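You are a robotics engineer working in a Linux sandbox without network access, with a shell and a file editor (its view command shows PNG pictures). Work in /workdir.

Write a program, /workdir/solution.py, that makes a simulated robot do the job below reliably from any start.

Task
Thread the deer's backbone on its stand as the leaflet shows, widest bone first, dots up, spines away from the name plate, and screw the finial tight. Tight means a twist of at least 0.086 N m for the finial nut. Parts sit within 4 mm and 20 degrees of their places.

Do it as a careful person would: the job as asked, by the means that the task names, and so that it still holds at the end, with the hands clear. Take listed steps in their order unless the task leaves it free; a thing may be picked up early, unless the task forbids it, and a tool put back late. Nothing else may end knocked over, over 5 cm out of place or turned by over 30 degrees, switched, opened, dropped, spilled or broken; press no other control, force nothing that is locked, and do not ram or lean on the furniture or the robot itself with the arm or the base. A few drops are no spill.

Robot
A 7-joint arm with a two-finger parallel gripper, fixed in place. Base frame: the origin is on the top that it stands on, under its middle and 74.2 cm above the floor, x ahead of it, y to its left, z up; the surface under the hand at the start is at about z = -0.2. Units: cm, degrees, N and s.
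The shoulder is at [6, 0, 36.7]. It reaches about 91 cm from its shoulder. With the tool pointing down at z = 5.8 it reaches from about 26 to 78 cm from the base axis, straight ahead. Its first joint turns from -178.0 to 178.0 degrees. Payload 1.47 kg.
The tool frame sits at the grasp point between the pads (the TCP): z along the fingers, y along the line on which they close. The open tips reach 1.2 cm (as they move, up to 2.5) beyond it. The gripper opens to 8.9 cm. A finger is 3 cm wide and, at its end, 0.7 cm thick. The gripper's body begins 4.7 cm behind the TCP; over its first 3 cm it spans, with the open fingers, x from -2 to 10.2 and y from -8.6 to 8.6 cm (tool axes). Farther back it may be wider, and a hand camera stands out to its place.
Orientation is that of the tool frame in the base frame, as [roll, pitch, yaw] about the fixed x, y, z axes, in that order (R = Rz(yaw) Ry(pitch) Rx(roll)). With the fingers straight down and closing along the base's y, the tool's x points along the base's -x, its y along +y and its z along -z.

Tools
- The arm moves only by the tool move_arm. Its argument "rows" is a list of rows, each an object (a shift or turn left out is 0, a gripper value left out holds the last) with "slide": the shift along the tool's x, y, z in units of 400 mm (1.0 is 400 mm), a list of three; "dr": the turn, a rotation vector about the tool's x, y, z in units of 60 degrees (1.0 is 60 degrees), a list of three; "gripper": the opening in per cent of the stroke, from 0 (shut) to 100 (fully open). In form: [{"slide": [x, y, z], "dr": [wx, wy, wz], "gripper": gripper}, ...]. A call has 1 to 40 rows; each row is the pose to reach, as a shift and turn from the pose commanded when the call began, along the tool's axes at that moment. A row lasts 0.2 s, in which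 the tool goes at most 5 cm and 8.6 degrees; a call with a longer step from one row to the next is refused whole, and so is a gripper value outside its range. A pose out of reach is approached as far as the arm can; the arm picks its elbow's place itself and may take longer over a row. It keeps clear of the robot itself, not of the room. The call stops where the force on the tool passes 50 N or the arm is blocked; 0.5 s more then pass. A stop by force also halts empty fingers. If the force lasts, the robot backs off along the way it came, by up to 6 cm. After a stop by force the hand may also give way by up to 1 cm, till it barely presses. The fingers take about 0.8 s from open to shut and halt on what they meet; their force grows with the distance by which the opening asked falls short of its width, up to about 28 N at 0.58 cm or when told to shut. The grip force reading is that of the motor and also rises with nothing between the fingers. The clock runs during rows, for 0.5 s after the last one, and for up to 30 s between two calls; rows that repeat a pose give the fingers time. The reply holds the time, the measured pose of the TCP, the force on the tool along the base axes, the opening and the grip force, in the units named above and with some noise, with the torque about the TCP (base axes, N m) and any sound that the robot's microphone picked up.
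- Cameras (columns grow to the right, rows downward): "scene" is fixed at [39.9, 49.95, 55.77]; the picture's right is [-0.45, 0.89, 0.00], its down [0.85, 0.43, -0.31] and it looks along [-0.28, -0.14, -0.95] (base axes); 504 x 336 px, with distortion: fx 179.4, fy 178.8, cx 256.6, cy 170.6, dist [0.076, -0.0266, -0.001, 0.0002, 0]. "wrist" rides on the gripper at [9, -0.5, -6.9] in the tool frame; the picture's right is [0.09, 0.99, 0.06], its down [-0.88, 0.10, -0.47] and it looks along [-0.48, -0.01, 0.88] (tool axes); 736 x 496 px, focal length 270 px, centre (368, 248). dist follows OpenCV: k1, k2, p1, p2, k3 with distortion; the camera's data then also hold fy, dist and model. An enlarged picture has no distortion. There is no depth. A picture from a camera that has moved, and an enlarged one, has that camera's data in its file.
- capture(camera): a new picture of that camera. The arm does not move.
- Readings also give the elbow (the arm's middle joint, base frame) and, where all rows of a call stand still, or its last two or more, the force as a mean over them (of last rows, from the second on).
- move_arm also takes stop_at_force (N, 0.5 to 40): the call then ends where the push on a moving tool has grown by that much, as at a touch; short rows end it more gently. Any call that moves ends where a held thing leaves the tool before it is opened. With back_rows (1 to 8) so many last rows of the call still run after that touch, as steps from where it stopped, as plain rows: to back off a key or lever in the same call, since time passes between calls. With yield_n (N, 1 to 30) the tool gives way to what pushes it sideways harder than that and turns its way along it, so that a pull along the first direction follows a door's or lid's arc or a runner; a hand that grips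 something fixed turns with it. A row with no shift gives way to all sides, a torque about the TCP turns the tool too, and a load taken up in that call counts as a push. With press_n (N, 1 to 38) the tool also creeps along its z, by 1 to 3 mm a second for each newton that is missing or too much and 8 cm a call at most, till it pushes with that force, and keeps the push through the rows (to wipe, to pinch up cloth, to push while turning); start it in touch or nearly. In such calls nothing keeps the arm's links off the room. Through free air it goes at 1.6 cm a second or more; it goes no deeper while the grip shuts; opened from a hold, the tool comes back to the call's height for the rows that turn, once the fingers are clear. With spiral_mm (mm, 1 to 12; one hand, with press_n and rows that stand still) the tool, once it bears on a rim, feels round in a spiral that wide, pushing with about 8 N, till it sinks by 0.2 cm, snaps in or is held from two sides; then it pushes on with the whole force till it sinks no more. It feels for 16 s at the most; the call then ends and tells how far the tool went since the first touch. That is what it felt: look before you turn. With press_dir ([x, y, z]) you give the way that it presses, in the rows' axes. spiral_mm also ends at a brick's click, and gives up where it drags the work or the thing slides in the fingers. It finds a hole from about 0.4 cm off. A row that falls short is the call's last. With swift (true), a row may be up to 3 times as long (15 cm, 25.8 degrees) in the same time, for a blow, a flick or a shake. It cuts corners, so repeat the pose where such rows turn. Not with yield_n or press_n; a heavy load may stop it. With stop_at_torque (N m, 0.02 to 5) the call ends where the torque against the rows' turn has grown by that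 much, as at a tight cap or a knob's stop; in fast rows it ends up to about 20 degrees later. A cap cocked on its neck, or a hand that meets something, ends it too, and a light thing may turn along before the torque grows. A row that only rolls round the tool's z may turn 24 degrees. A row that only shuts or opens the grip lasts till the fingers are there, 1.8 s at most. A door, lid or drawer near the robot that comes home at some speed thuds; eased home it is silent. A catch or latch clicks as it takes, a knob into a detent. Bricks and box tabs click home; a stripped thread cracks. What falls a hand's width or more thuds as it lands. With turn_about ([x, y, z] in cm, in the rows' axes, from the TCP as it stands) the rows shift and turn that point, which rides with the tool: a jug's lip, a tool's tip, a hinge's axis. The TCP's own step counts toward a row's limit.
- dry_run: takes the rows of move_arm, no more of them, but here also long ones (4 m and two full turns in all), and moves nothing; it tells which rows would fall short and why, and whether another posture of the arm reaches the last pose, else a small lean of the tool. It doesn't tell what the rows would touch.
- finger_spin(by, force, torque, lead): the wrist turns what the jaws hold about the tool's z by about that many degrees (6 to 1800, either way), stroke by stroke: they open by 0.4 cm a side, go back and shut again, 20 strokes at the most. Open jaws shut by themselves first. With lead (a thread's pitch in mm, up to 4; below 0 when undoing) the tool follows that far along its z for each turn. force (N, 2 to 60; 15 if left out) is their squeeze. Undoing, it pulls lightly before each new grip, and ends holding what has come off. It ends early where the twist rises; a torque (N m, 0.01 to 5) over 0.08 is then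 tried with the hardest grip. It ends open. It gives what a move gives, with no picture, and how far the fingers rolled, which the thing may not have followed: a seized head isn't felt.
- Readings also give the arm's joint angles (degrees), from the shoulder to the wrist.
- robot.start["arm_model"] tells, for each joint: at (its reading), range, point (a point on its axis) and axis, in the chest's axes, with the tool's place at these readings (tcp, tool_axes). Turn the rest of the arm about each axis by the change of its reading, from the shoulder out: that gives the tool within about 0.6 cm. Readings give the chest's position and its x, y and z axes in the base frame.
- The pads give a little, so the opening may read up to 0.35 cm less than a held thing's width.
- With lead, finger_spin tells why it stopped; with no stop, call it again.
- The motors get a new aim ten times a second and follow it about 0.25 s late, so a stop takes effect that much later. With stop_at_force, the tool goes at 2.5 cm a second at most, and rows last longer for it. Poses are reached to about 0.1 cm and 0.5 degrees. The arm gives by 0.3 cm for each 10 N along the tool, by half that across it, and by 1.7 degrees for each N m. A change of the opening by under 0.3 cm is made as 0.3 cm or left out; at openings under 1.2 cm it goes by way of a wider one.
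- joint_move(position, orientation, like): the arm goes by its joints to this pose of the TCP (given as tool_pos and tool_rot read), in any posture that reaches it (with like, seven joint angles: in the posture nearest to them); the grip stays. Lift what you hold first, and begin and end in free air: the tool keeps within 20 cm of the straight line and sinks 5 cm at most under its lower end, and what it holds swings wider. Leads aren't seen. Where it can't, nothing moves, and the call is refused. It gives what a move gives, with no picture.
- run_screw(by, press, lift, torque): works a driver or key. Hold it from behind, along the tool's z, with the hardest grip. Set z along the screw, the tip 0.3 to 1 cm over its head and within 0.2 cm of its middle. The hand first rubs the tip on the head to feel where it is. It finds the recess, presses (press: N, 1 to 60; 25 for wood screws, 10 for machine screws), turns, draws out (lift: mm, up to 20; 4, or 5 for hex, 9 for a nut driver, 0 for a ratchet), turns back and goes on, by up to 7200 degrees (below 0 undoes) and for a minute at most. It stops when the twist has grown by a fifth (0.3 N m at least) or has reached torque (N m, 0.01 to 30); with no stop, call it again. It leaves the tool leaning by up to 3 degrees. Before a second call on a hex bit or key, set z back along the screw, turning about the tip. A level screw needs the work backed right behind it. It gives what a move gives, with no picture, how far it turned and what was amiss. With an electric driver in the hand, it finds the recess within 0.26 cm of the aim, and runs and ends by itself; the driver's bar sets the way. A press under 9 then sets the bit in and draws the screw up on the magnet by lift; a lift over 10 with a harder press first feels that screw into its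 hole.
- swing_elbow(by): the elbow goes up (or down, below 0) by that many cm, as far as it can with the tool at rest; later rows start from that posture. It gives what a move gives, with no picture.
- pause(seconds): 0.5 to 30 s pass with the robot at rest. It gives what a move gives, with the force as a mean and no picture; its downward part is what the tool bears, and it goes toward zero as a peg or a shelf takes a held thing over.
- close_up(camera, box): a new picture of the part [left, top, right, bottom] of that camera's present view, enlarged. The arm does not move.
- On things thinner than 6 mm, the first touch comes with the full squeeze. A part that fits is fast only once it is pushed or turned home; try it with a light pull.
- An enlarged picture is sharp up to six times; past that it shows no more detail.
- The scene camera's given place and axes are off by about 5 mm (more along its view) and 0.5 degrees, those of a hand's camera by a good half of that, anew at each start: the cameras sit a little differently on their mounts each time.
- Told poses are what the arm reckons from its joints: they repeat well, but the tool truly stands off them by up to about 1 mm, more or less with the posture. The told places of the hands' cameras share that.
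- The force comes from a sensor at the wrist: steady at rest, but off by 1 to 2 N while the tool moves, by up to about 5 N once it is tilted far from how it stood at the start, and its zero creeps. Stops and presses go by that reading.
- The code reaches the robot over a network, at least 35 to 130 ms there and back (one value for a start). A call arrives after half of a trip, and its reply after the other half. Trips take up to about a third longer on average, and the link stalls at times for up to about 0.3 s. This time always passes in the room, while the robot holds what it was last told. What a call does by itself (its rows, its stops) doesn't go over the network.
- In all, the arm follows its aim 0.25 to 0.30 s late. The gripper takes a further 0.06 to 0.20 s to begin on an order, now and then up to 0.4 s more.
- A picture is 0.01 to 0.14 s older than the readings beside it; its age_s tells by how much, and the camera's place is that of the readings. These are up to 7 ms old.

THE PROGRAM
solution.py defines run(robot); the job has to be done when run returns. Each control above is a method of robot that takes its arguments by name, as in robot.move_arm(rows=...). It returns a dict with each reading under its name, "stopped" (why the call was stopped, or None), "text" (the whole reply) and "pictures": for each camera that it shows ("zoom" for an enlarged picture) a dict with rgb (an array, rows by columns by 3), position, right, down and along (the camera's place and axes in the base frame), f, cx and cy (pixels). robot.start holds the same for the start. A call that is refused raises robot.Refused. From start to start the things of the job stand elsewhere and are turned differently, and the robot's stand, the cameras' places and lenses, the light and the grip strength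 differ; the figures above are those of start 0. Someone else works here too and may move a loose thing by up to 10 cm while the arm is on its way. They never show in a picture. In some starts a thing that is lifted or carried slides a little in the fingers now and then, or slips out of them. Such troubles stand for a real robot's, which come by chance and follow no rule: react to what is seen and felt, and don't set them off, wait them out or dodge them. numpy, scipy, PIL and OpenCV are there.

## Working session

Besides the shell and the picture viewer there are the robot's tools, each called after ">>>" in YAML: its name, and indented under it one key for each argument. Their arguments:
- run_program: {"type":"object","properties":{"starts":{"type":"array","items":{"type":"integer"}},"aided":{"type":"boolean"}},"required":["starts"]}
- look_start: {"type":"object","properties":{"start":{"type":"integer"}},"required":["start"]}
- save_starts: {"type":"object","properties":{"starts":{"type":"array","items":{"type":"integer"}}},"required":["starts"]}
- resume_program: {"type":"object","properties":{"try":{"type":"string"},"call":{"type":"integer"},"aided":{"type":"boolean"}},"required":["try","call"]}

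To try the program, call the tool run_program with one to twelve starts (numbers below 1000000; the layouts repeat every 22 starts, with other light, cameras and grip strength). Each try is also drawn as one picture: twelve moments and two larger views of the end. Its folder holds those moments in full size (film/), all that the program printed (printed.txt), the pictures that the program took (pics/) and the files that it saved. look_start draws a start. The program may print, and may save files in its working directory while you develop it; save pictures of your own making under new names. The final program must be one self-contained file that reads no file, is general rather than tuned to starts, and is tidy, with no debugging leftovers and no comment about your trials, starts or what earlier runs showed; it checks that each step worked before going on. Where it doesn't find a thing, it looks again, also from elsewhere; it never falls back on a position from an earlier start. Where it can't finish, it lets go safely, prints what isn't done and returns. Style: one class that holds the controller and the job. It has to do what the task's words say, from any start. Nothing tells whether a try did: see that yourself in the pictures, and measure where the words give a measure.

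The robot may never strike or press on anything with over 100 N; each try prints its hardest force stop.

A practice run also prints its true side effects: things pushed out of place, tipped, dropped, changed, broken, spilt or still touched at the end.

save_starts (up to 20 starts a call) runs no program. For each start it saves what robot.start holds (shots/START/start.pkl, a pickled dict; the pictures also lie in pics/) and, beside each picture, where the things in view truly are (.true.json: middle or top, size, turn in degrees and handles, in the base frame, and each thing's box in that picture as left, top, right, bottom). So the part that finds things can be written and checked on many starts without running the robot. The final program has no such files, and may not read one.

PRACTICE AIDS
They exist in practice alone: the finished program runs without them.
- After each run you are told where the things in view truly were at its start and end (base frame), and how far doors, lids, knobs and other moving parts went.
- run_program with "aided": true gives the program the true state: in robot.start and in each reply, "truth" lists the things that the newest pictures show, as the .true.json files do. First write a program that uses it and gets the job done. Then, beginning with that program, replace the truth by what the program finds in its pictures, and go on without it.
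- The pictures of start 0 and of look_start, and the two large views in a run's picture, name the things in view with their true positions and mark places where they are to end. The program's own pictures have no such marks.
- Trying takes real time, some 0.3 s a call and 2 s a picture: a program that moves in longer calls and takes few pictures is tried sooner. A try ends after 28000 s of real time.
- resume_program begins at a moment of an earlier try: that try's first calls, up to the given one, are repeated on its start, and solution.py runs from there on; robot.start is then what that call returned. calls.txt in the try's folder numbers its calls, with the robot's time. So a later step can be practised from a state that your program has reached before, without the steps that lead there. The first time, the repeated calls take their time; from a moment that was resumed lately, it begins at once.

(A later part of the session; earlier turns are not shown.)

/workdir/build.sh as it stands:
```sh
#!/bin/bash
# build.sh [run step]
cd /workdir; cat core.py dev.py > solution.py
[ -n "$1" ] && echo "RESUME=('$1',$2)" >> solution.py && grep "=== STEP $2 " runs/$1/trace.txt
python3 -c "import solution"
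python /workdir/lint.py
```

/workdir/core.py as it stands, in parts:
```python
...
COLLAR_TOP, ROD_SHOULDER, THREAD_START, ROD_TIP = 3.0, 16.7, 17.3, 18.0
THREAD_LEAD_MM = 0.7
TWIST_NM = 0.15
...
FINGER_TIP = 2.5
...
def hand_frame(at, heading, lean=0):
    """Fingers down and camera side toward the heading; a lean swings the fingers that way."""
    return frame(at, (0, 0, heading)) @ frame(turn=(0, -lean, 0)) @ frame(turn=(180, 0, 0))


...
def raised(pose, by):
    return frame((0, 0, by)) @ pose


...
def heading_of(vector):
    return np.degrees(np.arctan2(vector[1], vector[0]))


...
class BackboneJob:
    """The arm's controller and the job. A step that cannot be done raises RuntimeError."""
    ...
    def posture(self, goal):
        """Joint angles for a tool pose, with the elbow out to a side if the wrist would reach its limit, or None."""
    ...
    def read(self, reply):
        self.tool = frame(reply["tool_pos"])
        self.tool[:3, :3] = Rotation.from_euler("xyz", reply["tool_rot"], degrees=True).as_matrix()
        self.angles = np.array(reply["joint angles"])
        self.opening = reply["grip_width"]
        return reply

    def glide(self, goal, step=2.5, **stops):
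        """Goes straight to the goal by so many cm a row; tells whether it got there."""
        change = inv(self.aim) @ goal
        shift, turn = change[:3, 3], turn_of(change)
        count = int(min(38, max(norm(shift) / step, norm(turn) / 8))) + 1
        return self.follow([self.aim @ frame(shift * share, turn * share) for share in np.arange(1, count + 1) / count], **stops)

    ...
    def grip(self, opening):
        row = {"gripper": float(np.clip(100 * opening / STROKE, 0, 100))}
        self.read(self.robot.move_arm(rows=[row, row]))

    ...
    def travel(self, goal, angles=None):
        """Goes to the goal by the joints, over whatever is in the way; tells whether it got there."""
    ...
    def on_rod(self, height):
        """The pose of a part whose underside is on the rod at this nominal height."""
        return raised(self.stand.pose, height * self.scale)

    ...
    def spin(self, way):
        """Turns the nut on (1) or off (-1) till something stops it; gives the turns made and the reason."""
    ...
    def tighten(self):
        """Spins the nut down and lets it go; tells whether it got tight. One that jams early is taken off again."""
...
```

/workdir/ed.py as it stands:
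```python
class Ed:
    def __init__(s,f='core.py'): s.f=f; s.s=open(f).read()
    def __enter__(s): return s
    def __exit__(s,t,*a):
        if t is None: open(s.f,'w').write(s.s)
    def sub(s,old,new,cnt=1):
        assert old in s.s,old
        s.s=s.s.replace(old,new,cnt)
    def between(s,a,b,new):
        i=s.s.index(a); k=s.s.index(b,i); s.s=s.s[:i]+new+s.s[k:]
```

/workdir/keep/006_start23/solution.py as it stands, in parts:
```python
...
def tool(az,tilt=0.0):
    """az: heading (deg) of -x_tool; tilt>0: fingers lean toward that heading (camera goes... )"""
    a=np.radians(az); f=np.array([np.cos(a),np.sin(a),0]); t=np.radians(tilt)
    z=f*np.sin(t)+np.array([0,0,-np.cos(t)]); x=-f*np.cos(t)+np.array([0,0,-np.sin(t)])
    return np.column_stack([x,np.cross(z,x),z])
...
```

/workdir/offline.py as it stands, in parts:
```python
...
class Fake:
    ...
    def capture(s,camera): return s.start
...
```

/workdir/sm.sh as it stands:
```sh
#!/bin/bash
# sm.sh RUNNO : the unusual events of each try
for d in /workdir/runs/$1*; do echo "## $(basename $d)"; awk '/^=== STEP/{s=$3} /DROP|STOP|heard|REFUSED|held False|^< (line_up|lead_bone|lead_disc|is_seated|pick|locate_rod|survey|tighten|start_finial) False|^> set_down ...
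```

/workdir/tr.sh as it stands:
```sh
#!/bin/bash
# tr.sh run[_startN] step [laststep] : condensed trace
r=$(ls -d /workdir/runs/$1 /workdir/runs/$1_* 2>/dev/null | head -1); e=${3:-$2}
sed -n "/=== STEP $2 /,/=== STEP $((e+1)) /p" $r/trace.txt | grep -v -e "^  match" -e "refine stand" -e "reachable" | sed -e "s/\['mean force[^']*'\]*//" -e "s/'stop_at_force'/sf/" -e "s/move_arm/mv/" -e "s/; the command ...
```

>>> run_program:
  starts: [122,123,124,125,126,127]

```text
start 122: the program ran to its end; ended at 807 s after 480 calls; force stops 0; side effects: none; picture: runs/032_start122/film.png
truly, at the start (base frame, cm): red-dotted vertebra middle [-0.6, -35.0, 0.6], turned 177.0 degrees; felt disc middle [34.7, -34.9, 1.5], turned -98.0 degrees; orange-dotted vertebra middle [17.5, -42.2, 0.6], turned 174.0 degrees; felt disc middle [34.0, -39.6, 1.5], turned -98.0 degrees; yellow-dotted vertebra middle [18.6, 8.5, 0.6], turned -77.0 degrees; felt disc middle [33.3, -44.4, 1.5], turned -98.0 degrees; green-dotted vertebra middle [28.1, 3.6, 0.6], turned -91.0 degrees; felt disc middle [32.6, -49.2, 1.5], turned -98.0 degrees; blue-dotted vertebra middle [-0.7, -64.4, 0.6], turned 142.0 degrees; felt disc middle [31.9, -53.9, 1.5], turned -98.0 degrees; purple-dotted vertebra middle [18.7, -9.3, 0.6], turned -119.0 degrees; finial nut middle [-2.5, -49.9, 0.7], turned 80.0 degrees; backbone leaflet middle [49.0, -17.7, 12.1], turned -82.0 degrees; backbone stand middle [18.9, -24.2, 8.0], turned -93.0 degrees; disc board middle [33.3, -44.4, 0.9], turned -98.0 degrees
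truly, at the end (base frame, cm): red-dotted vertebra middle [20.3, -24.2, 3.3], turned -94.0 degrees; orange-dotted vertebra middle [20.2, -24.3, 5.6], turned -94.0 degrees; yellow-dotted vertebra middle [20.1, -24.2, 7.8], turned -94.0 degrees; green-dotted vertebra middle [20.1, -24.3, 10.0], turned -95.0 degrees; felt disc middle [18.9, -24.2, 11.1], turned -159.0 degrees; blue-dotted vertebra middle [20.0, -24.3, 12.2], turned -94.0 degrees; purple-dotted vertebra middle [19.9, -24.3, 14.4], turned -97.0 degrees; finial nut middle [18.9, -24.1, 16.3], turned -2.0 degrees; backbone stand middle [18.9, -24.1, 8.0], turned -94.0 degrees; backbone leaflet middle [49.0, -17.7, 12.1], turned -82.0 degrees; disc board middle [33.3, -44.4, 0.9], turned -98.0 degrees
The backbone is threaded and the finial is tight.
real 1536 s

start 123: the program ran to its end; ended at 713 s after 443 calls; force stops 0; side effects: none; picture: runs/032_start123/film.png
truly, at the start (base frame, cm): red-dotted vertebra middle [23.9, 19.8, 0.1], turned -166.0 degrees; felt disc middle [70.6, -14.7, 1.1], turned -67.0 degrees; orange-dotted vertebra middle [59.0, -43.6, 0.1], turned -160.0 degrees; felt disc middle [72.5, -19.2, 1.1], turned -67.0 degrees; yellow-dotted vertebra middle [19.6, 1.2, 0.1], turned -14.0 degrees; felt disc middle [74.4, -23.8, 1.1], turned -67.0 degrees; green-dotted vertebra middle [35.9, -17.4, 0.1], turned 50.0 degrees; felt disc middle [76.3, -28.3, 1.1], turned -67.0 degrees; blue-dotted vertebra middle [55.5, -23.5, 0.1], turned 63.0 degrees; felt disc middle [78.2, -32.8, 1.1], turned -67.0 degrees; purple-dotted vertebra middle [36.0, -1.8, 0.1], turned 113.0 degrees; finial nut middle [63.0, -14.1, 0.3], turned -99.0 degrees; backbone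 stand middle [47.3, -10.2, 7.7], turned -34.0 degrees
truly, at the end (base frame, cm): red-dotted vertebra middle [48.0, -9.1, 3.0], turned -32.0 degrees; orange-dotted vertebra middle [48.0, -9.1, 5.2], turned -34.0 degrees; yellow-dotted vertebra middle [48.0, -9.2, 7.5], turned -34.0 degrees; green-dotted vertebra middle [48.0, -9.2, 9.8], turned -34.0 degrees; blue-dotted vertebra middle [47.9, -9.3, 12.0], turned -33.0 degrees; purple-dotted vertebra middle [47.9, -9.3, 14.3], turned -35.0 degrees; finial nut middle [47.3, -10.2, 16.2], turned -153.0 degrees; backbone stand middle [47.3, -10.2, 7.7], turned -34.0 degrees; backbone leaflet middle [60.1, 18.5, 12.7], turned -40.0 degrees; disc board middle [74.4, -23.8, 0.5], turned -67.0 degrees
The backbone is threaded and the finial is tight.
real 1368 s

start 124: the program ran to its end; ended at 768 s after 499 calls; force stops 0; side effects: none; picture: runs/032_start124/film.png
truly, at the start (base frame, cm): red-dotted vertebra middle [73.4, 18.0, 0.5], turned 64.0 degrees; felt disc middle [36.9, -15.8, 1.4], turned -139.0 degrees; orange-dotted vertebra middle [16.9, -19.7, 0.5], turned -55.0 degrees; felt disc middle [33.3, -18.9, 1.4], turned -139.0 degrees; yellow-dotted vertebra middle [35.5, 14.5, 0.5], turned 89.0 degrees; felt disc middle [29.7, -22.1, 1.4], turned -139.0 degrees; green-dotted vertebra middle [60.6, 36.2, 0.5], turned 16.0 degrees; felt disc middle [26.0, -25.3, 1.4], turned -139.0 degrees; blue-dotted vertebra middle [49.1, 20.8, 0.5], turned -138.0 degrees; felt disc middle [22.4, -28.5, 1.4], turned -139.0 degrees; purple-dotted vertebra middle [61.1, 10.4, 0.5], turned 111.0 degrees; finial nut middle [37.3, -4.8, 0.6], turned 47.0 degrees; backbone stand middle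 [43.6, 3.1, 8.0], turned -143.0 degrees
truly, at the end (base frame, cm): red-dotted vertebra middle [44.4, 2.0, 3.3], turned -143.0 degrees; orange-dotted vertebra middle [44.4, 2.0, 5.5], turned -142.0 degrees; yellow-dotted vertebra middle [44.4, 2.1, 7.7], turned -143.0 degrees; green-dotted vertebra middle [44.3, 2.1, 10.0], turned -143.0 degrees; blue-dotted vertebra middle [44.3, 2.2, 12.2], turned -143.0 degrees; purple-dotted vertebra middle [44.2, 2.2, 14.4], turned -143.0 degrees; finial nut middle [43.6, 3.1, 16.3], turned -54.0 degrees; backbone leaflet middle [57.5, -19.3, 12.3], turned -147.0 degrees; backbone stand middle [43.6, 3.1, 8.0], turned -143.0 degrees; disc board middle [29.7, -22.1, 0.8], turned -139.0 degrees
The backbone is threaded and the finial is tight.
real 1383 s

start 125: the program ran to its end; ended at 761 s after 443 calls; force stops 0; side effects: none; picture: runs/032_start125/film.png
truly, at the start (base frame, cm): red-dotted vertebra middle [45.4, 1.5, 0.0], turned 58.0 degrees; felt disc middle [56.9, -16.5, 1.0], turned -35.0 degrees; orange-dotted vertebra middle [27.9, 1.4, 0.0], turned 98.0 degrees; felt disc middle [61.1, -19.4, 1.0], turned -35.0 degrees; yellow-dotted vertebra middle [38.7, -39.2, 0.0], turned 98.0 degrees; felt disc middle [65.3, -22.4, 1.0], turned -35.0 degrees; green-dotted vertebra middle [34.7, 14.1, 0.0], turned 141.0 degrees; felt disc middle [69.5, -25.3, 1.0], turned -35.0 degrees; blue-dotted vertebra middle [60.5, -30.3, 0.0], turned -88.0 degrees; felt disc middle [73.8, -28.3, 1.0], turned -35.0 degrees; purple-dotted vertebra middle [32.8, -25.5, 0.0], turned -6.0 degrees; finial nut middle [39.1, -7.5, 0.2], turned -170.0 degrees; backbone stand middle [43.8, -16.4,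 8.0], turned -46.0 degrees
truly, at the end (base frame, cm): red-dotted vertebra middle [44.8, -15.4, 3.0], turned -45.0 degrees; orange-dotted vertebra middle [44.8, -15.5, 5.3], turned -46.0 degrees; yellow-dotted vertebra middle [44.7, -15.5, 7.7], turned -46.0 degrees; green-dotted vertebra middle [44.6, -15.6, 10.1], turned -46.0 degrees; blue-dotted vertebra middle [44.6, -15.6, 12.4], turned -46.0 degrees; purple-dotted vertebra middle [44.6, -15.7, 14.8], turned -46.0 degrees; finial nut middle [43.8, -16.4, 16.8], turned -3.0 degrees; backbone stand middle [43.8, -16.4, 8.0], turned -46.0 degrees; backbone leaflet middle [74.4, -4.8, 12.4], turned -53.0 degrees; disc board middle [65.3, -22.4, 0.4], turned -35.0 degrees
The backbone is threaded and the finial is tight.
real 2111 s

start 126: the program ran to its end; ended at 812 s after 474 calls; force stops 0; side effects: none; picture: runs/032_start126/film.png
truly, at the start (base frame, cm): red-dotted vertebra middle [73.0, -21.0, 0.7], turned -112.0 degrees; felt disc middle [38.7, -37.9, 1.7], turned -168.0 degrees; orange-dotted vertebra middle [27.3, -28.5, 0.7], turned 89.0 degrees; felt disc middle [33.7, -39.0, 1.7], turned -168.0 degrees; yellow-dotted vertebra middle [79.6, -8.6, 0.7], turned -156.0 degrees; felt disc middle [28.8, -40.0, 1.7], turned -168.0 degrees; green-dotted vertebra middle [40.0, -12.0, 0.7], turned -105.0 degrees; felt disc middle [23.8, -41.1, 1.7], turned -168.0 degrees; blue-dotted vertebra middle [81.7, -29.3, 0.7], turned -63.0 degrees; felt disc middle [18.9, -42.1, 1.7], turned -168.0 degrees; purple-dotted vertebra middle [63.1, -14.6, 0.7], turned 24.0 degrees; finial nut middle [50.2, -36.3, 0.9], turned 73.0 degrees; backbone stand middle [55.1, -26.3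, 8.6], turned -169.0 degrees; disc board middle [28.8, -40.0, 1.1], turned -168.0 degrees; backbone leaflet middle [63.0, -54.4, 13.3], turned -179.0 degrees
truly, at the end (base frame, cm): red-dotted vertebra middle [55.4, -27.7, 3.7], turned -169.0 degrees; felt disc middle [55.0, -26.3, 9.5], turned -152.0 degrees; orange-dotted vertebra middle [55.4, -27.6, 6.0], turned -169.0 degrees; yellow-dotted vertebra middle [55.3, -27.6, 8.3], turned -169.0 degrees; green-dotted vertebra middle [55.4, -27.5, 10.6], turned -169.0 degrees; felt disc middle [55.0, -26.2, 11.8], turned -114.0 degrees; blue-dotted vertebra middle [55.3, -27.4, 13.0], turned -169.0 degrees; purple-dotted vertebra middle [55.3, -27.3, 15.3], turned -168.0 degrees; finial nut middle [55.1, -26.3, 17.3], turned 158.0 degrees; backbone stand middle [55.1, -26.3, 8.6], turned -169.0 degrees; backbone leaflet middle [63.0, -54.4, 13.3], turned -179.0 degrees; disc board middle [28.8, -40.0, 1.1], turned -168.0 degrees
The backbone is threaded and the finial is tight.
real 1774 s

start 127: the program ran to its end; ended at 711 s after 428 calls; force stops 0; side effects: none; picture: runs/032_start127/film.png
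truly, at the start (base frame, cm): red-dotted vertebra middle [43.7, 49.0, 0.7], turned 0.0 degrees; felt disc middle [46.5, 12.0, 1.6], turned -104.0 degrees; orange-dotted vertebra middle [24.1, -8.3, 0.7], turned 43.0 degrees; felt disc middle [45.3, 7.3, 1.6], turned -104.0 degrees; yellow-dotted vertebra middle [20.0, 27.5, 0.7], turned -100.0 degrees; felt disc middle [44.1, 2.5, 1.6], turned -104.0 degrees; green-dotted vertebra middle [25.9, 46.4, 0.7], turned -88.0 degrees; felt disc middle [42.9, -2.2, 1.6], turned -104.0 degrees; blue-dotted vertebra middle [35.3, 59.8, 0.7], turned -150.0 degrees; felt disc middle [41.6, -6.9, 1.6], turned -104.0 degrees; purple-dotted vertebra middle [43.9, 61.0, 0.7], turned 103.0 degrees; finial nut middle [46.1, 18.5, 0.8], turned 170.0 degrees; backbone stand middle [34.0, 28.9, 8.3], turned -89.0 degrees; disc board middle [44.1, 2.5, 1.0], turned -104.0 degrees; backbone leaflet middle [63.2, 30.6, 12.6], turned -94.0 degrees
truly, at the end (base frame, cm): red-dotted vertebra middle [35.4, 28.9, 3.5], turned -89.0 degrees; orange-dotted vertebra middle [35.4, 28.8, 5.8], turned -89.0 degrees; yellow-dotted vertebra middle [35.3, 28.9, 8.0], turned -89.0 degrees; green-dotted vertebra middle [35.2, 28.9, 10.3], turned -89.0 degrees; blue-dotted vertebra middle [35.2, 28.9, 12.5], turned -90.0 degrees; purple-dotted vertebra middle [35.1, 28.8, 14.8], turned -90.0 degrees; finial nut middle [34.0, 28.9, 16.7], turned 57.0 degrees; backbone stand middle [34.0, 28.9, 8.3], turned -89.0 degrees; backbone leaflet middle [63.2, 30.6, 12.6], turned -94.0 degrees; disc board middle [44.1, 2.5, 1.0], turned -104.0 degrees
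The backbone is threaded and the finial is tight.
real 1383 s
```

```bash
cd /workdir && N=14 ./sm.sh 032 | cut -c1-210; grep -h "finger_spin" runs/032*/trace.txt | cut -c1-330
```

```text
## 032_start122
: > survey [ 33.64 -28.75]
2:  #90 t79.2 move_arm 22 {'stop_at_force': 3} [23.51, -24.51, 17.85] F [0.2, 0.2, 0.3] Tz 0.0 w 0.35 21.0 STOP stopped in row 17: force
3: < is_seated False
3: > shake_down disc0 [ 18.9 -24.22 4.25] yaw -93.1 tilt 0.0 [ 18.95 -24.24 16.49] yaw 176.9 tilt 179.7
6: > set_down 0
6:  #239 t297.6 move_arm 22 {'stop_at_force': 3} [23.23, -24.46, 17.93] F [0.3, 0.1, -0.4] Tz 0.0 w 0.35 21.8 STOP stopped in row 21: force
12: > set_down 0
13:  #448 t586.1 move_arm 5 [-2.41, -49.97, 7.45] F [-0.1, 0.4, 0.4] Tz 0.0 w 0.0 19.5 STOP stopped in row 4: the held thing left the tool
13: < pick False
13:  #470 t612.3 move_arm 26 {'stop_at_force': 3} [18.94, -24.24, 18.65] F [-0.5, 2.4, -0.9] Tz 0.0 w 2.32 23.9 STOP stopped in row 17: force
13:  #473 t798.4 finger_spin {'by': 1800, 'force': 15, 'lead': 0.7, 'torque': 0.15} [18.87, -24.22, 17.88] F [-0.3, -0.1, -0.2] Tz 0.0 w 3.39 0.0 STOP the twist at the wrist rose to the torque asked for ,
## 032_start123
: > survey [47.01 -9.61]
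6: > set_down 0
13:  #434 t568.6 move_arm 26 {'stop_at_force': 3} [47.27, -10.13, 18.42] F [-0.4, -0.3, -1.4] Tz 0.04 w 2.36 21.0 STOP stopped in row 20: force
13:  #436 t703.3 finger_spin {'by': 1800, 'force': 15, 'lead': 0.7, 'torque': 0.15} [47.29, -10.16, 17.98] F [-0.5, 0.2, 0.3] Tz 0.02 w 3.57 0.1 STOP the twist at the wrist rose to the torque asked for , 
## 032_start124
: > survey [43.8 2.71]
2:  #67 t62.8 joint_move [69.83, 17.14, 9.98] F [-0.6, 0.3, 0.2] Tz 0.0 w 0.0 20.0 q [15 54 0 74 0 52 24] STOP the held thing left the tool
2: < line_up False
2: held False ([4.32, -0.014, 2.817], 'axis', array([-0. , 0.1]))
2: > set_down 0
2: > survey [69.93 17.24]
4: > set_down 0
4:  #173 t216.3 move_arm 22 {'stop_at_force': 3} [46.24, -0.37, 17.98] F [-0.4, 0.1, -0.1] Tz -0.01 w 0.36 21.7 STOP stopped in row 21: force
8:  #284 t371.0 joint_move [61.64, 31.2, 12.2] F [-0.4, -2.1, 1.0] Tz 0.0 w 0.0 19.9 q [30 47 -1 84 0 49 65] STOP the held thing left the tool
8: < line_up False
8: held False ([4.31, 0.024, 2.797], 'axis', array([-0. , 0.1]))
8: > set_down 0
8: > survey [61.45 31.51]
8:  #317 t413.2 move_arm 22 {'stop_at_force': 3} [46.21, -0.39, 17.98] F [-0.6, 0.0, 0.3] Tz 0.01 w 0.36 21.7 STOP stopped in row 19: force
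## 032_start125
: > survey [ 43.58 -16.46]
4: > set_down 0
13: > set_down 0
13:  #433 t564.1 move_arm 27 {'stop_at_force': 3} [43.81, -16.41, 19.2] F [1.4, -0.7, -0.4] Tz 0.01 w 2.44 27.7 STOP stopped in row 20: force
13:  #436 t752.0 finger_spin {'by': 1800, 'force': 15, 'lead': 0.7, 'torque': 0.15} [43.69, -16.44, 18.67] F [0.3, -0.3, -0.1] Tz 0.01 w 3.76 0.0 STOP the twist at the wrist rose to the torque asked for ,
## 032_start126
: > survey [ 55.59 -26.47]
2: > set_down 0
6: > set_down 0
8:  REFUSED joint_move it found no way there; nothing moved
10: > set_down 0
10:  #351 t471.3 move_arm 22 {'stop_at_force': 3} [53.98, -2.51, 4.05] F [-0.1, -0.8, 0.0] Tz 0.03 w 3.08 28.4 STOP stopped in row 22: force
13:  #463 t633.6 move_arm 27 {'stop_at_force': 3} [55.09, -26.37, 19.59] F [-0.1, 0.9, -1.3] Tz 0.01 w 2.41 28.3 STOP stopped in row 19: force
13:  #466 t800.4 finger_spin {'by': 1800, 'force': 15, 'lead': 0.7, 'torque': 0.15} [55.06, -26.3, 19.48] F [0.0, 0.4, 0.1] Tz 0.0 w 3.53 0.1 STOP the twist at the wrist rose to the torque asked for , 'fi
## 032_start127
: > survey [34.42 29.29]
4: > set_down 0
4:  #116 t157.5 move_arm 22 {'stop_at_force': 3} [7.27, 52.59, 3.02] F [-0.1, -0.1, 0.8] Tz -0.01 w 0.36 25.7 STOP stopped in row 22: force
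12: < pick False
12: > survey [40.71 60.37]
13:  #419 t573.0 move_arm 26 {'stop_at_force': 3} [34.16, 28.88, 18.88] F [-1.0, 0.7, -0.8] Tz 0.01 w 2.29 27.8 STOP stopped in row 19: force
13:  #421 t701.4 finger_spin {'by': 1800, 'force': 15, 'lead': 0.7, 'torque': 0.15} [34.05, 28.83, 18.43] F [0.4, 0.0, 0.0] Tz 0.0 w 3.44 0.1 STOP the twist at the wrist rose to the torque asked for , 'fi
   #471 t673.8 finger_spin  {'by': 1800, 'force': 15, 'lead': 0.7, 'torque': 0.15} [18.92, -24.19, 18.43] F [-0.5, 0.4, 0.1] Tz 0.0 w 3.47 0.0  ['mean force: [-0.54, 0.37, 0.07]', 'fingers rolled: 980.0', 'strokes: 6']
   #472 t733.3 finger_spin  {'by': 1800, 'force': 15, 'lead': 0.7, 'torque': 0.15} [18.89, -24.22, 18.09] F [-0.3, 0.2, 0.1] Tz 0.0 w 3.52 0.1  ['mean force: [-0.57, 0.2, 0.06]', 'fingers rolled: 900.0', 'strokes: 6']
   #473 t798.4 finger_spin  {'by': 1800, 'force': 15, 'lead': 0.7, 'torque': 0.15} [18.87, -24.22, 17.88] F [-0.3, -0.1, -0.2] Tz 0.0 w 3.39 0.0 STOP the twist at the wrist rose to the torque asked for ['mean force: [-0.23, -0.03, -0.16]', 'fingers rolled: 722.0', 'strokes: 7', 'stopped: the twist at the wrist rose to the torque
   #435 t638.0 finger_spin  {'by': 1800, 'force': 15, 'lead': 0.7, 'torque': 0.15} [47.29, -10.19, 18.22] F [0.1, -0.1, 0.2] Tz 0.02 w 3.65 0.0  ['mean force: [0.09, 0.0, 0.09]', 'fingers rolled: 1120.0', 'strokes: 7']
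   #436 t703.3 finger_spin  {'by': 1800, 'force': 15, 'lead': 0.7, 'torque': 0.15} [47.29, -10.16, 17.98] F [-0.5, 0.2, 0.3] Tz 0.02 w 3.57 0.1 STOP the twist at the wrist rose to the torque asked for ['mean force: [-0.56, 0.13, 0.28]', 'fingers rolled: 770.0', 'strokes: 7', 'stopped: the twist at the wrist rose to the torque as
   #491 t693.5 finger_spin  {'by': 1800, 'force': 15, 'lead': 0.7, 'torque': 0.15} [43.56, 3.03, 18.17] F [-0.6, -0.1, 0.1] Tz 0.01 w 3.55 0.1  ['mean force: [-0.56, 0.06, -0.02]', 'fingers rolled: 1180.0', 'strokes: 7']
   #492 t758.4 finger_spin  {'by': 1800, 'force': 15, 'lead': 0.7, 'torque': 0.15} [43.6, 3.03, 17.87] F [-0.5, -0.1, 0.1] Tz 0.0 w 3.4 0.1 STOP the twist at the wrist rose to the torque asked for ['mean force: [-0.5, 0.12, 0.02]', 'fingers rolled: 745.0', 'strokes: 7', 'stopped: the twist at the wrist rose to the torque asked f
   #434 t624.6 finger_spin  {'by': 1800, 'force': 15, 'lead': 0.7, 'torque': 0.15} [43.72, -16.46, 18.97] F [0.2, 0.0, 0.3] Tz 0.0 w 3.76 0.1  ['mean force: [0.08, 0.06, 0.26]', 'fingers rolled: 940.0', 'strokes: 6']
   #435 t685.0 finger_spin  {'by': 1800, 'force': 15, 'lead': 0.7, 'torque': 0.15} [43.71, -16.49, 18.81] F [0.5, -0.1, -0.3] Tz 0.0 w 3.76 0.1  ['mean force: [0.47, 0.06, -0.23]', 'fingers rolled: 900.0', 'strokes: 6']
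   #436 t752.0 finger_spin  {'by': 1800, 'force': 15, 'lead': 0.7, 'torque': 0.15} [43.69, -16.44, 18.67] F [0.3, -0.3, -0.1] Tz 0.01 w 3.76 0.0 STOP the twist at the wrist rose to the torque asked for ['mean force: [0.36, -0.14, -0.01]', 'fingers rolled: 722.0', 'strokes: 7', 'stopped: the twist at the wrist rose to the torque 
   #464 t696.0 finger_spin  {'by': 1800, 'force': 15, 'lead': 0.7, 'torque': 0.15} [55.07, -26.25, 19.5] F [-0.2, 0.4, 0.1] Tz 0.0 w 3.64 0.0  ['mean force: [-0.2, 0.2, 0.0]', 'fingers rolled: 1210.0', 'strokes: 7']
   #465 t765.0 finger_spin  {'by': 1800, 'force': 15, 'lead': 0.7, 'torque': 0.15} [55.07, -26.25, 19.44] F [-0.6, 0.2, 0.0] Tz -0.01 w 3.53 0.1  ['mean force: [-0.47, 0.27, 0.13]', 'fingers rolled: 1090.0', 'strokes: 7']
   #466 t800.4 finger_spin  {'by': 1800, 'force': 15, 'lead': 0.7, 'torque': 0.15} [55.06, -26.3, 19.48] F [0.0, 0.4, 0.1] Tz 0.0 w 3.53 0.1 STOP the twist at the wrist rose to the torque asked for ['mean force: [-0.32, 0.29, 0.12]', 'fingers rolled: 297.0', 'strokes: 4', 'stopped: the twist at the wrist rose to the torque asked
   #420 t635.3 finger_spin  {'by': 1800, 'force': 15, 'lead': 0.7, 'torque': 0.15} [34.12, 28.89, 18.58] F [0.1, -0.1, -0.3] Tz -0.02 w 3.44 0.1  ['mean force: [0.05, 0.01, -0.25]', 'fingers rolled: 1190.0', 'strokes: 7']
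   #421 t701.4 finger_spin  {'by': 1800, 'force': 15, 'lead': 0.7, 'torque': 0.15} [34.05, 28.83, 18.43] F [0.4, 0.0, 0.0] Tz 0.0 w 3.44 0.1 STOP the twist at the wrist rose to the torque asked for ['mean force: [0.34, 0.06, -0.09]', 'fingers rolled: 779.0', 'strokes: 7', 'stopped: the twist at the wrist rose to the torque asked
```

```bash
cd /workdir && grep -e "refine stand" -e "=== STEP" runs/032_start122/trace.txt | cut -c1-90 | awk 'NR>3' | paste - - | cut -c1-130; W=150 ./tr.sh 032_start122 3 | sed -n '/lead_disc/,$p' | grep -v "^>" | head -50; W=150 ./tr.sh 032_start122 13 | tail -12
```

```text
  refine stand pic[31] q0.56 [ 18.7  -24.12  -0.35] yaw 86.9 tilt 0.0 d [-0.18  0.06  0.  	  refine stand pic[49] q0.85 [ 18.66 -2
  refine stand pic[50] q0.98 [ 18.98 -24.18  -0.24] yaw 87.0 tilt 0.0 d [ 0.05 -0.15  0.11	=== STEP 2 after call 69
  refine stand pic[52] q0.94 [ 19.01 -24.28  -0.5 ] yaw 86.8 tilt 0.0 d [ 0.2   0.06 -0.15	=== STEP 3 after call 99
  refine stand pic[62] q0.80 [ 19.   -24.29  -0.45] yaw 86.9 tilt 0.0 d [ 0.1  -0.07 -0.1 	=== STEP 4 after call 143
  refine stand pic[74] q0.87 [ 19.08 -24.31  -0.53] yaw 86.7 tilt 0.0 d [ 0.17 -0.08 -0.18	=== STEP 5 after call 171
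  refine stand pic[84] q0.76 [ 19.07 -24.3   -0.5 ] yaw 86.9 tilt 0.0 d [ 0.17 -0.07 -0.15	=== STEP 6 after call 201
  refine stand pic[93] q0.74 [ 18.98 -24.29  -0.43] yaw 87.0 tilt 0.0 d [ 0.07 -0.05 -0.08	=== STEP 7 after call 248
  refine stand pic[103] q0.74 [ 18.99 -24.28  -0.47] yaw 86.9 tilt 0.0 d [ 0.08 -0.07 -0.1	=== STEP 8 after call 278
  refine stand pic[111] q0.72 [ 18.97 -24.29  -0.45] yaw 86.9 tilt 0.0 d [ 0.06 -0.07 -0.1	=== STEP 9 after call 307
  refine stand pic[121] q0.64 [ 18.98 -24.27  -0.47] yaw 86.9 tilt 0.0 d [ 0.08 -0.04 -0.1	=== STEP 10 after call 337
  refine stand pic[129] q0.71 [ 19.09 -24.3   -0.5 ] yaw 86.9 tilt 0.0 d [ 0.2  -0.07 -0.1	=== STEP 11 after call 366
  refine stand pic[139] q0.66 [ 19.11 -24.27  -0.87] yaw 87.0 tilt 0.0 d [ 0.19 -0.04 -0.5	=== STEP 12 after call 396
  refine stand pic[148] q0.69 [ 19.12 -24.27  -0.7 ] yaw 87.1 tilt 0.0 d [ 0.19 -0.02 -0.3	=== STEP 13 after call 439
  refine stand pic[157] q0.68 [ 19.06 -24.32  -0.56] yaw 87.5 tilt 0.0 d [ 0.15 -0.09 -0.2	
   #121 t121.0 mv 9 {sf: 4} [18.96, -24.28, 17.37] F [-0.1, 0.3, 0.4] Tz 0.0 w 2.56 1.2  
   #122 t125.2 mv 18 {sf: 6} [19.02, -24.25, 16.87] F [-0.1, 1.1, 0.1] Tz 0.0 w 2.53 0.9  
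   #123 t126.6 mv 4 {sf: 4} [18.98, -24.2, 16.49] F [0.5, 1.5, 0.0] Tz 0.0 w 2.53 0.8  
< lead_disc True (9.8s)
   #124 t127.8 mv 2  [18.97, -24.2, 16.48] F [-0.2, 0.4, 0.0] Tz -0.01 w 3.71 0.0  
   #125 t129.4 mv 5  [18.94, -24.25, 21.87] F [-0.2, 0.2, -0.1] Tz 0.0 w 3.71 0.0  
   #126 t130.4 joint_move   [24.15, -19.94, 23.8] F [-0.4, 0.3, -0.1] Tz 0.0 w 3.71 0.1 q [-49 -34   2 163   1  51 135]  
  refine disc pic[67] q0.32 [ 18.78 -24.15   4.25] yaw -93.1 d [-0.12 -0.    0.  ]
   #128 t131.7 joint_move   [23.63, -29.02, 23.88] F [0.1, -0.1, 0.4] Tz -0.01 w 3.71 0.0 q [-58 -18  -1 151   0  47 125]  
  refine disc pic[68] q0.32 [ 18.74 -24.32   4.25] yaw -93.1 d [-0.08  0.05  0.  ]
   #130 t132.7 joint_move   [25.11, -30.04, 23.88] F [-0.2, 0.1, -0.3] Tz 0.0 w 3.71 0.1 q [-58 -14   0 148   0  47 126]  
  refine disc pic[69] q0.38 [ 18.98 -24.43   4.25] yaw -93.1 d [ 0.09 -0.06  0.  ]
   #132 t134.2 joint_move   [25.69, -19.1, 23.87] F [0.0, 0.1, 0.0] Tz 0.0 w 3.71 0.1 q [-45 -33   1 162   0  51 139]  
  refine disc pic[70] q0.34 [ 18.99 -24.05   4.25] yaw -93.1 d [0.08 0.03 0.  ]
< is_seated False (5.2s)
   #134 t135.5 joint_move   [18.95, -24.2, 21.84] F [-0.1, 0.0, -0.3] Tz 0.0 w 3.71 0.0 q [-62 -31   0 164   0  46 121]  
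   #135 t139.1 mv 15 {sf: 3} [18.97, -24.25, 16.51] F [-0.1, 0.2, -0.1] Tz 0.0 w 3.71 0.1  
   #136 t140.5 mv 2  [18.97, -24.25, 16.51] F [-0.2, 0.2, 0.0] Tz 0.01 w 2.91 0.0  
   #137 t144.7 mv 18 {sf: 6} [18.96, -24.2, 17.27] F [-0.2, 0.2, 0.1] Tz 0.0 w 2.91 0.0  
   #138 t145.9 mv 2  [18.97, -24.2, 17.27] F [-0.2, 0.2, 0.0] Tz 0.0 w 4.19 0.0  
   #139 t147.5 mv 5  [18.97, -24.22, 21.88] F [0.1, 0.2, -0.2] Tz 0.0 w 4.19 0.0  
< shake_down None (8.6s)
   #140 t148.6 joint_move   [24.09, -20.02, 23.82] F [-0.6, -0.1, -0.2] Tz 0.0 w 4.19 0.1 q [-48 -34   1 163   0  51 135]  
  refine disc pic[71] q0.69 [ 18.97 -24.27   4.25] yaw -93.1 d [ 0.01 -0.03  0.  ]
   #142 t150.0 joint_move   [23.64, -28.99, 23.84] F [0.1, 0.3, -0.1] Tz 0.0 w 4.19 0.1 q [-58 -18  -1 151   0  47 124]  
  refine disc pic[72] q0.68 [ 18.97 -24.3    4.25] yaw -93.1 d [ 0.01 -0.01  0.  ]
< is_seated True (3.1s)
< add None (52.7s)
=== STEP 4 after call 143
   #473 t798.4 finger_spin  {'by': 1800, 'force': 15, 'lead': 0.7, 'torque': 0.15} [18.87, -24.22, 17.88] F [-0.3, -0.1, -0.2] Tz 0.0 w 3.39 0.0 STOP 
< spin (7.227777777777778, 'the twist at the wrist rose to the torque asked for') (835.2s)
   #474 t799.8 mv 4  [18.87, -24.21, 21.86] F [-0.3, 0.2, -0.1] Tz -0.01 w 3.39 0.0  
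< tighten True (836.4s)
   #475 t802.4 joint_move   [24.13, -19.97, 23.92] F [-0.1, 0.1, -0.2] Tz 0.0 w 3.39 0.1 q [-48 -35   1 163   0  52 134]  
  refine nut pic[162] q0.88 [ 18.86 -24.17  15.34] yaw -92.5 d [ 0.04 -0.03  0.  ]
   #477 t803.6 joint_move   [23.67, -28.93, 23.88] F [-0.3, 0.3, -0.1] Tz 0.0 w 3.39 0.1 q [-58 -18   0 151   0  47 124]  
  refine nut pic[163] q0.92 [ 18.86 -24.16  15.34] yaw -92.5 d [0.03 0.   0.  ]
< is_seated True (3.9s)
< screw_finial None (886.5s)
   #479 t805.4 mv 3 {sf: 8} [23.7, -28.91, 26.05] F [-0.3, 0.3, -0.1] Tz 0.0 w 3.39 0.0  
   #480 t806.8 mv 4  [23.67, -28.91, 32.94] F [-0.5, 0.4, -0.2] Tz 0.0 w 3.39 0.1  
```

View /workdir/runs/032_start122/film.png

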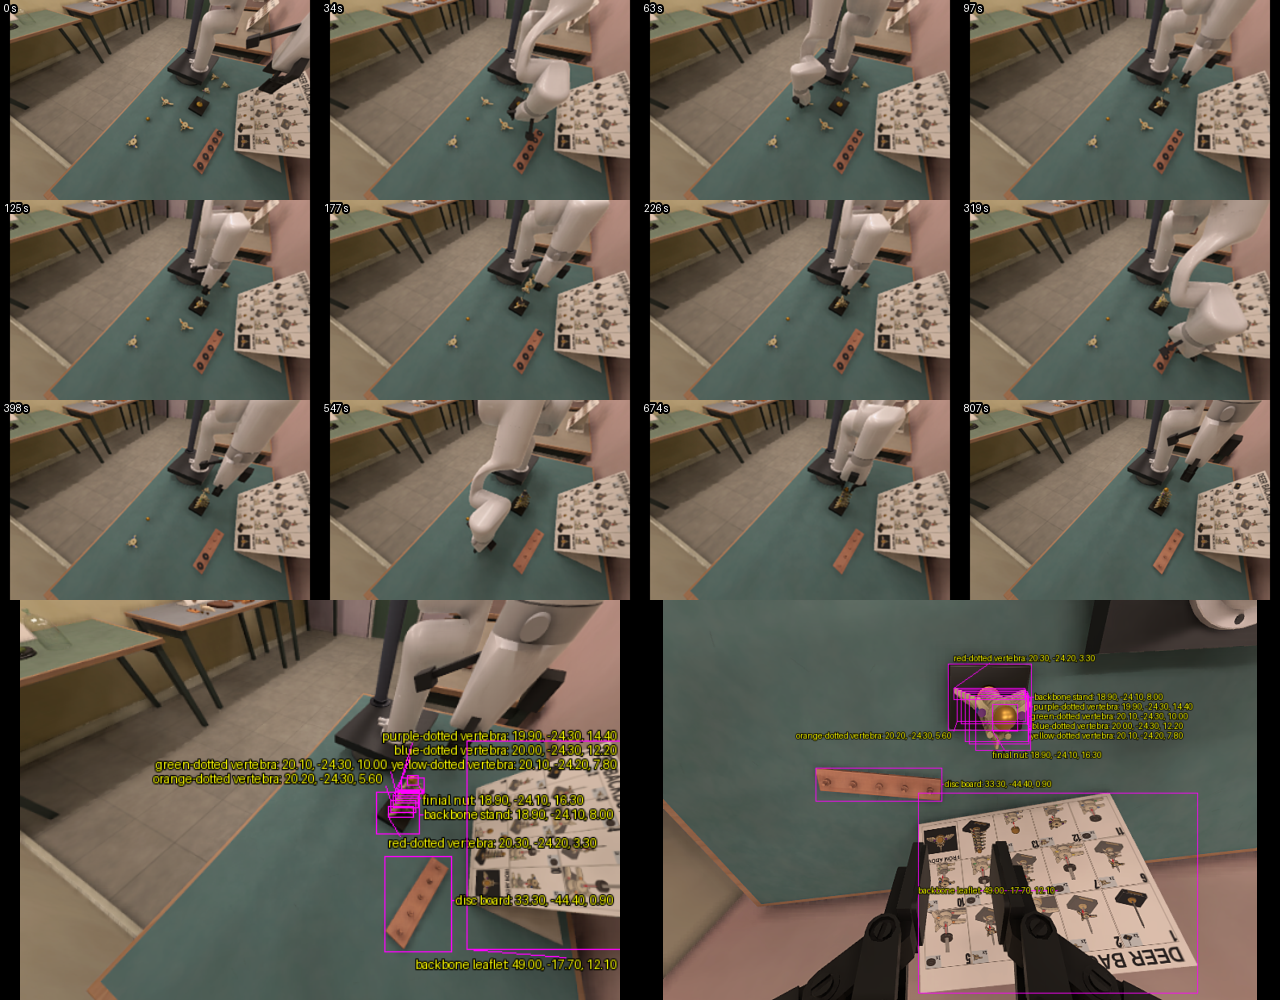

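```bash
cd /workdir && cat core.py > solution.py && cat >> solution.py <<'E'

def run(robot):
    j=BackboneJob(robot)
    j.glide(raised(j.tool, max(0, 35 - j.tool[2, 3])))
    tr=robot.capture(camera='wrist')['truth']
    tr=tr if isinstance(tr,list) else [t for v in tr.values() for t in v]
    st=[t for t in tr if 'stand' in t['name']][0]
    j.table=st['foot_top_z'][0]; s=st['size'][2]/18
    for h in (0,180):
        at=hand_frame((*st['centre'][:2],j.table+17*s),st['yaw']+h)
        if j.posture(at) is not None: break
    j.grip(3); j.travel(raised(at,10)); j.glide(at,1,stop_at_force=4); j.grip(0)
    out=[]
    for i in range(9):
        r=robot.move_arm(rows=[{'dr':[0,0,3/60]}]); out.append(r['torque'][2])
    print('scale %.3f'%s,out,r['grip_width'],r['contact_force'])
    j.read(r); j.aim=j.tool; j.grip(3); j.glide(raised(j.aim,12))
E
```

```text
(no output)
```

>>> run_program:
  starts: [122,124,12,0]
  aided: true

```text
start 122: the program ran to its end; ended at 23 s after 18 calls; force stops 0; side effects: none; picture: runs/033_start122/film.png
truly, at the start (base frame, cm): red-dotted vertebra middle [-0.6, -35.0, 0.6], turned 177.0 degrees; felt disc middle [34.7, -34.9, 1.5], turned -98.0 degrees; orange-dotted vertebra middle [17.5, -42.2, 0.6], turned 174.0 degrees; felt disc middle [34.0, -39.6, 1.5], turned -98.0 degrees; yellow-dotted vertebra middle [18.6, 8.5, 0.6], turned -77.0 degrees; felt disc middle [33.3, -44.4, 1.5], turned -98.0 degrees; green-dotted vertebra middle [28.1, 3.6, 0.6], turned -91.0 degrees; felt disc middle [32.6, -49.2, 1.5], turned -98.0 degrees; blue-dotted vertebra middle [-0.7, -64.4, 0.6], turned 142.0 degrees; felt disc middle [31.9, -53.9, 1.5], turned -98.0 degrees; purple-dotted vertebra middle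 [18.7, -9.3, 0.6], turned -119.0 degrees; finial nut middle [-2.5, -49.9, 0.7], turned 80.0 degrees; backbone leaflet middle [49.0, -17.7, 12.1], turned -82.0 degrees; backbone stand middle [18.9, -24.2, 8.0], turned -93.0 degrees; disc board middle [33.3, -44.4, 0.9], turned -98.0 degrees
truly, at the end (base frame, cm): red-dotted vertebra middle [-0.6, -35.0, 0.6], turned 177.0 degrees; felt disc middle [34.7, -34.9, 1.5], turned -98.0 degrees; orange-dotted vertebra middle [17.5, -42.2, 0.6], turned 174.0 degrees; felt disc middle [34.0, -39.6, 1.5], turned -98.0 degrees; yellow-dotted vertebra middle [18.6, 8.5, 0.6], turned -77.0 degrees; felt disc middle [33.3, -44.4, 1.5], turned -98.0 degrees; green-dotted vertebra middle [28.1, 3.6, 0.6], turned -91.0 degrees; felt disc middle [32.6, -49.2, 1.5], turned -98.0 degrees; blue-dotted vertebra middle [-0.7, -64.4, 0.6], turned 142.0 degrees; felt disc middle [31.9, -53.9, 1.5], turned -98.0 degrees; purple-dotted vertebra middle [18.7, -9.3, 0.6], turned -119.0 degrees; finial nut middle [-2.5, -49.9, 0.7], turned 80.0 degrees; backbone stand middle [18.9, -24.2, 8.0], turned -93.0 degrees; backbone leaflet middle [49.0, -17.7, 12.1], turned -82.0 degrees; disc board middle [33.3, -44.4, 0.9], turned -98.0 degrees
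scale 0.928 [0.16, 0.15, 0.15, 0.16, 0.15, 0.14, 0.14, 0.12, 0.09] 0.64 [-0.3, -0.4, 0.5]

start 124: the program ran to its end; ended at 26 s after 18 calls; force stops 0; side effects: none; picture: runs/033_start124/film.png
truly, at the start (base frame, cm): red-dotted vertebra middle [73.4, 18.0, 0.5], turned 64.0 degrees; felt disc middle [36.9, -15.8, 1.4], turned -139.0 degrees; orange-dotted vertebra middle [16.9, -19.7, 0.5], turned -55.0 degrees; felt disc middle [33.3, -18.9, 1.4], turned -139.0 degrees; yellow-dotted vertebra middle [35.5, 14.5, 0.5], turned 89.0 degrees; felt disc middle [29.7, -22.1, 1.4], turned -139.0 degrees; green-dotted vertebra middle [60.6, 36.2, 0.5], turned 16.0 degrees; felt disc middle [26.0, -25.3, 1.4], turned -139.0 degrees; blue-dotted vertebra middle [49.1, 20.8, 0.5], turned -138.0 degrees; felt disc middle [22.4, -28.5, 1.4], turned -139.0 degrees; purple-dotted vertebra middle [61.1, 10.4, 0.5], turned 111.0 degrees; finial nut middle [37.3, -4.8, 0.6], turned 47.0 degrees; backbone stand middle [43.6, 3.1, 8.0], turned -143.0 degrees
truly, at the end (base frame, cm): red-dotted vertebra middle [73.4, 18.0, 0.5], turned 64.0 degrees; felt disc middle [36.9, -15.8, 1.4], turned -139.0 degrees; orange-dotted vertebra middle [16.9, -19.7, 0.5], turned -55.0 degrees; felt disc middle [33.3, -18.9, 1.4], turned -139.0 degrees; yellow-dotted vertebra middle [35.5, 14.5, 0.5], turned 89.0 degrees; felt disc middle [29.7, -22.1, 1.4], turned -139.0 degrees; green-dotted vertebra middle [60.6, 36.2, 0.5], turned 16.0 degrees; felt disc middle [26.0, -25.3, 1.4], turned -139.0 degrees; blue-dotted vertebra middle [49.1, 20.8, 0.5], turned -138.0 degrees; felt disc middle [22.4, -28.5, 1.4], turned -139.0 degrees; purple-dotted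 vertebra middle [61.1, 10.4, 0.5], turned 111.0 degrees; finial nut middle [37.3, -4.8, 0.6], turned 47.0 degrees; backbone stand middle [43.6, 3.1, 8.0], turned -143.0 degrees; backbone leaflet middle [57.5, -19.3, 12.3], turned -147.0 degrees; disc board middle [29.7, -22.1, 0.8], turned -139.0 degrees
scale 0.928 [0.17, 0.14, 0.15, 0.16, 0.15, 0.15, 0.16, 0.14, 0.12] 0.65 [0.1, -0.1, 0.3]

start 12: the program ran to its end; ended at 26 s after 18 calls; force stops 0; side effects: none; picture: runs/033_start12/film.png
truly, at the start (base frame, cm): red-dotted vertebra middle [-0.6, -35.0, 0.6], turned 177.0 degrees; felt disc middle [34.7, -34.9, 1.5], turned -98.0 degrees; orange-dotted vertebra middle [17.5, -42.2, 0.6], turned 174.0 degrees; felt disc middle [34.0, -39.6, 1.5], turned -98.0 degrees; yellow-dotted vertebra middle [18.6, 8.5, 0.6], turned -77.0 degrees; felt disc middle [33.3, -44.4, 1.5], turned -98.0 degrees; green-dotted vertebra middle [28.1, 3.6, 0.6], turned -91.0 degrees; felt disc middle [32.6, -49.2, 1.5], turned -98.0 degrees; blue-dotted vertebra middle [-0.7, -64.4, 0.6], turned 142.0 degrees; felt disc middle [31.9, -53.9, 1.5], turned -98.0 degrees; purple-dotted vertebra middle [18.7, -9.3, 0.6], turned -119.0 degrees; finial nut middle [-2.5, -49.9, 0.7], turned 80.0 degrees; backbone leaflet middle [49.0, -17.7, 12.1], turned -82.0 degrees; disc board middle [33.3, -44.4, 0.9], turned -98.0 degrees; backbone stand middle [18.9, -24.2, 8.0], turned -93.0 degrees
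truly, at the end (base frame, cm): red-dotted vertebra middle [-0.6, -35.0, 0.6], turned 177.0 degrees; felt disc middle [34.7, -34.9, 1.5], turned -98.0 degrees; orange-dotted vertebra middle [17.5, -42.2, 0.6], turned 174.0 degrees; felt disc middle [34.0, -39.6, 1.5], turned -98.0 degrees; yellow-dotted vertebra middle [18.6, 8.5, 0.6], turned -77.0 degrees; felt disc middle [33.3, -44.4, 1.5], turned -98.0 degrees; green-dotted vertebra middle [28.1, 3.6, 0.6], turned -91.0 degrees; felt disc middle [32.6, -49.2, 1.5], turned -98.0 degrees; blue-dotted vertebra middle [-0.7, -64.4, 0.6], turned 142.0 degrees; felt disc middle [31.9, -53.9, 1.5], turned -98.0 degrees; purple-dotted vertebra middle [18.7, -9.3, 0.6], turned -119.0 degrees; finial nut middle [-2.5, -49.9, 0.7], turned 80.0 degrees; backbone stand middle [18.9, -24.2, 8.0], turned -93.0 degrees; backbone leaflet middle [49.0, -17.7, 12.1], turned -82.0 degrees; disc board middle [33.3, -44.4, 0.9], turned -98.0 degrees
scale 0.928 [0.19, 0.17, 0.18, 0.18, 0.18, 0.17, 0.17, 0.16, 0.12] 0.6 [0.7, 0.0, -0.1]

start 0: the program ran to its end; ended at 26 s after 18 calls; force stops 0; side effects: none; picture: runs/033_start0/film.png
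truly, at the start (base frame, cm): red-dotted vertebra middle [44.9, 51.7, 0.7], turned 103.0 degrees; felt disc middle [41.6, 18.4, 1.7], turned -94.0 degrees; orange-dotted vertebra middle [17.4, 18.4, 0.7], turned -139.0 degrees; felt disc middle [41.3, 13.3, 1.7], turned -94.0 degrees; yellow-dotted vertebra middle [28.0, 25.6, 0.7], turned -70.0 degrees; felt disc middle [40.9, 8.3, 1.7], turned -94.0 degrees; green-dotted vertebra middle [28.7, 67.4, 0.7], turned 40.0 degrees; felt disc middle [40.6, 3.2, 1.7], turned -94.0 degrees; blue-dotted vertebra middle [45.5, 69.1, 0.7], turned -92.0 degrees; felt disc middle [40.3, -1.8, 1.7], turned -94.0 degrees; purple-dotted vertebra middle [23.1, 40.0, 0.7], turned 37.0 degrees; finial nut middle [34.3, 50.9, 0.8], turned -45.0 degrees; backbone stand middle [34.9, 35.7, 8.5], turned -103.0 degrees
truly, at the end (base frame, cm): red-dotted vertebra middle [44.9, 51.7, 0.7], turned 103.0 degrees; felt disc middle [41.6, 18.4, 1.7], turned -94.0 degrees; felt disc middle [41.3, 13.3, 1.7], turned -94.0 degrees; yellow-dotted vertebra middle [28.0, 25.6, 0.7], turned -70.0 degrees; felt disc middle [40.9, 8.3, 1.7], turned -94.0 degrees; green-dotted vertebra middle [28.7, 67.4, 0.7], turned 40.0 degrees; felt disc middle [40.6, 3.2, 1.7], turned -94.0 degrees; blue-dotted vertebra middle [45.5, 69.1, 0.7], turned -92.0 degrees; felt disc middle [40.3, -1.8, 1.7], turned -94.0 degrees; purple-dotted vertebra middle [23.1, 40.0, 0.7], turned 37.0 degrees; finial nut middle [34.3, 50.9, 0.8], turned -45.0 degrees; backbone stand middle [34.9, 35.7, 8.5], turned -103.0 degrees; backbone leaflet middle [62.2, 31.4, 13.3], turned -102.0 degrees; disc board middle [40.9, 8.3, 1.0], turned -94.0 degrees
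scale 0.972 [0.21, 0.21, 0.19, 0.21, 0.2, 0.19, 0.17, 0.18, 0.16] 0.64 [0.0, 0.3, -0.1]
```

```bash
cd /workdir && python - <<'E'
from ed import Ed
with Ed() as e:
    e.between('    def spin(self, way):','    def tighten(self):','''    def spin(self, way):
        """Turns the nut on (1) or off (-1) till something stops it; gives the turns made and the reason.

        The hand drifts as it spins, and is set back now and then: fingers rubbing on the top bone would pass for a tight nut."""
        turns, clear = 0, self.on_rod(COLLAR_TOP + self.stand.load)[:3, 3] + (0, 0, FINGER_TIP + 0.6)
        for _ in range(10):
            reply = self.read(self.robot.finger_spin(by=way * 720, force=15, lead=way * THREAD_LEAD_MM,
                                                     torque=TWIST_NM if way > 0 else 2 * TWIST_NM))
            self.aim = self.tool
            turns += abs(reply["fingers rolled"]) / 360
            if reply["stopped"]:
                break
            self.glide(hand_frame(clear, heading_of(self.tool[:2, 0])))
        return turns, str(reply["stopped"])

''')
E
grep -n -A22 "def spin" core.py | tail -12; ./build.sh
```

```text
1417-                break
1418-            self.glide(hand_frame(clear, heading_of(self.tool[:2, 0])))
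1419-        return turns, str(reply["stopped"])
1420-
1421-    def tighten(self):
1422-        """Spins the nut down and lets it go; tells whether it got tight. One that jams early is taken off again."""
1423-        nut, height = self.held, self.held_height()
1424-        if abs(nut.in_hand[0, 3]) > 0.15 or tilt_of(nut.in_hand) < 178:
1425-            self.grip(nut.grip.opening)
1426-            nut.in_hand = frame((0, nut.in_hand[1, 3], 0)) @ inv(nut.grip.place)
1427-            self.glide(self.threading_pose(height), 0.2)
1428-        turns, reason = self.spin(1)
```

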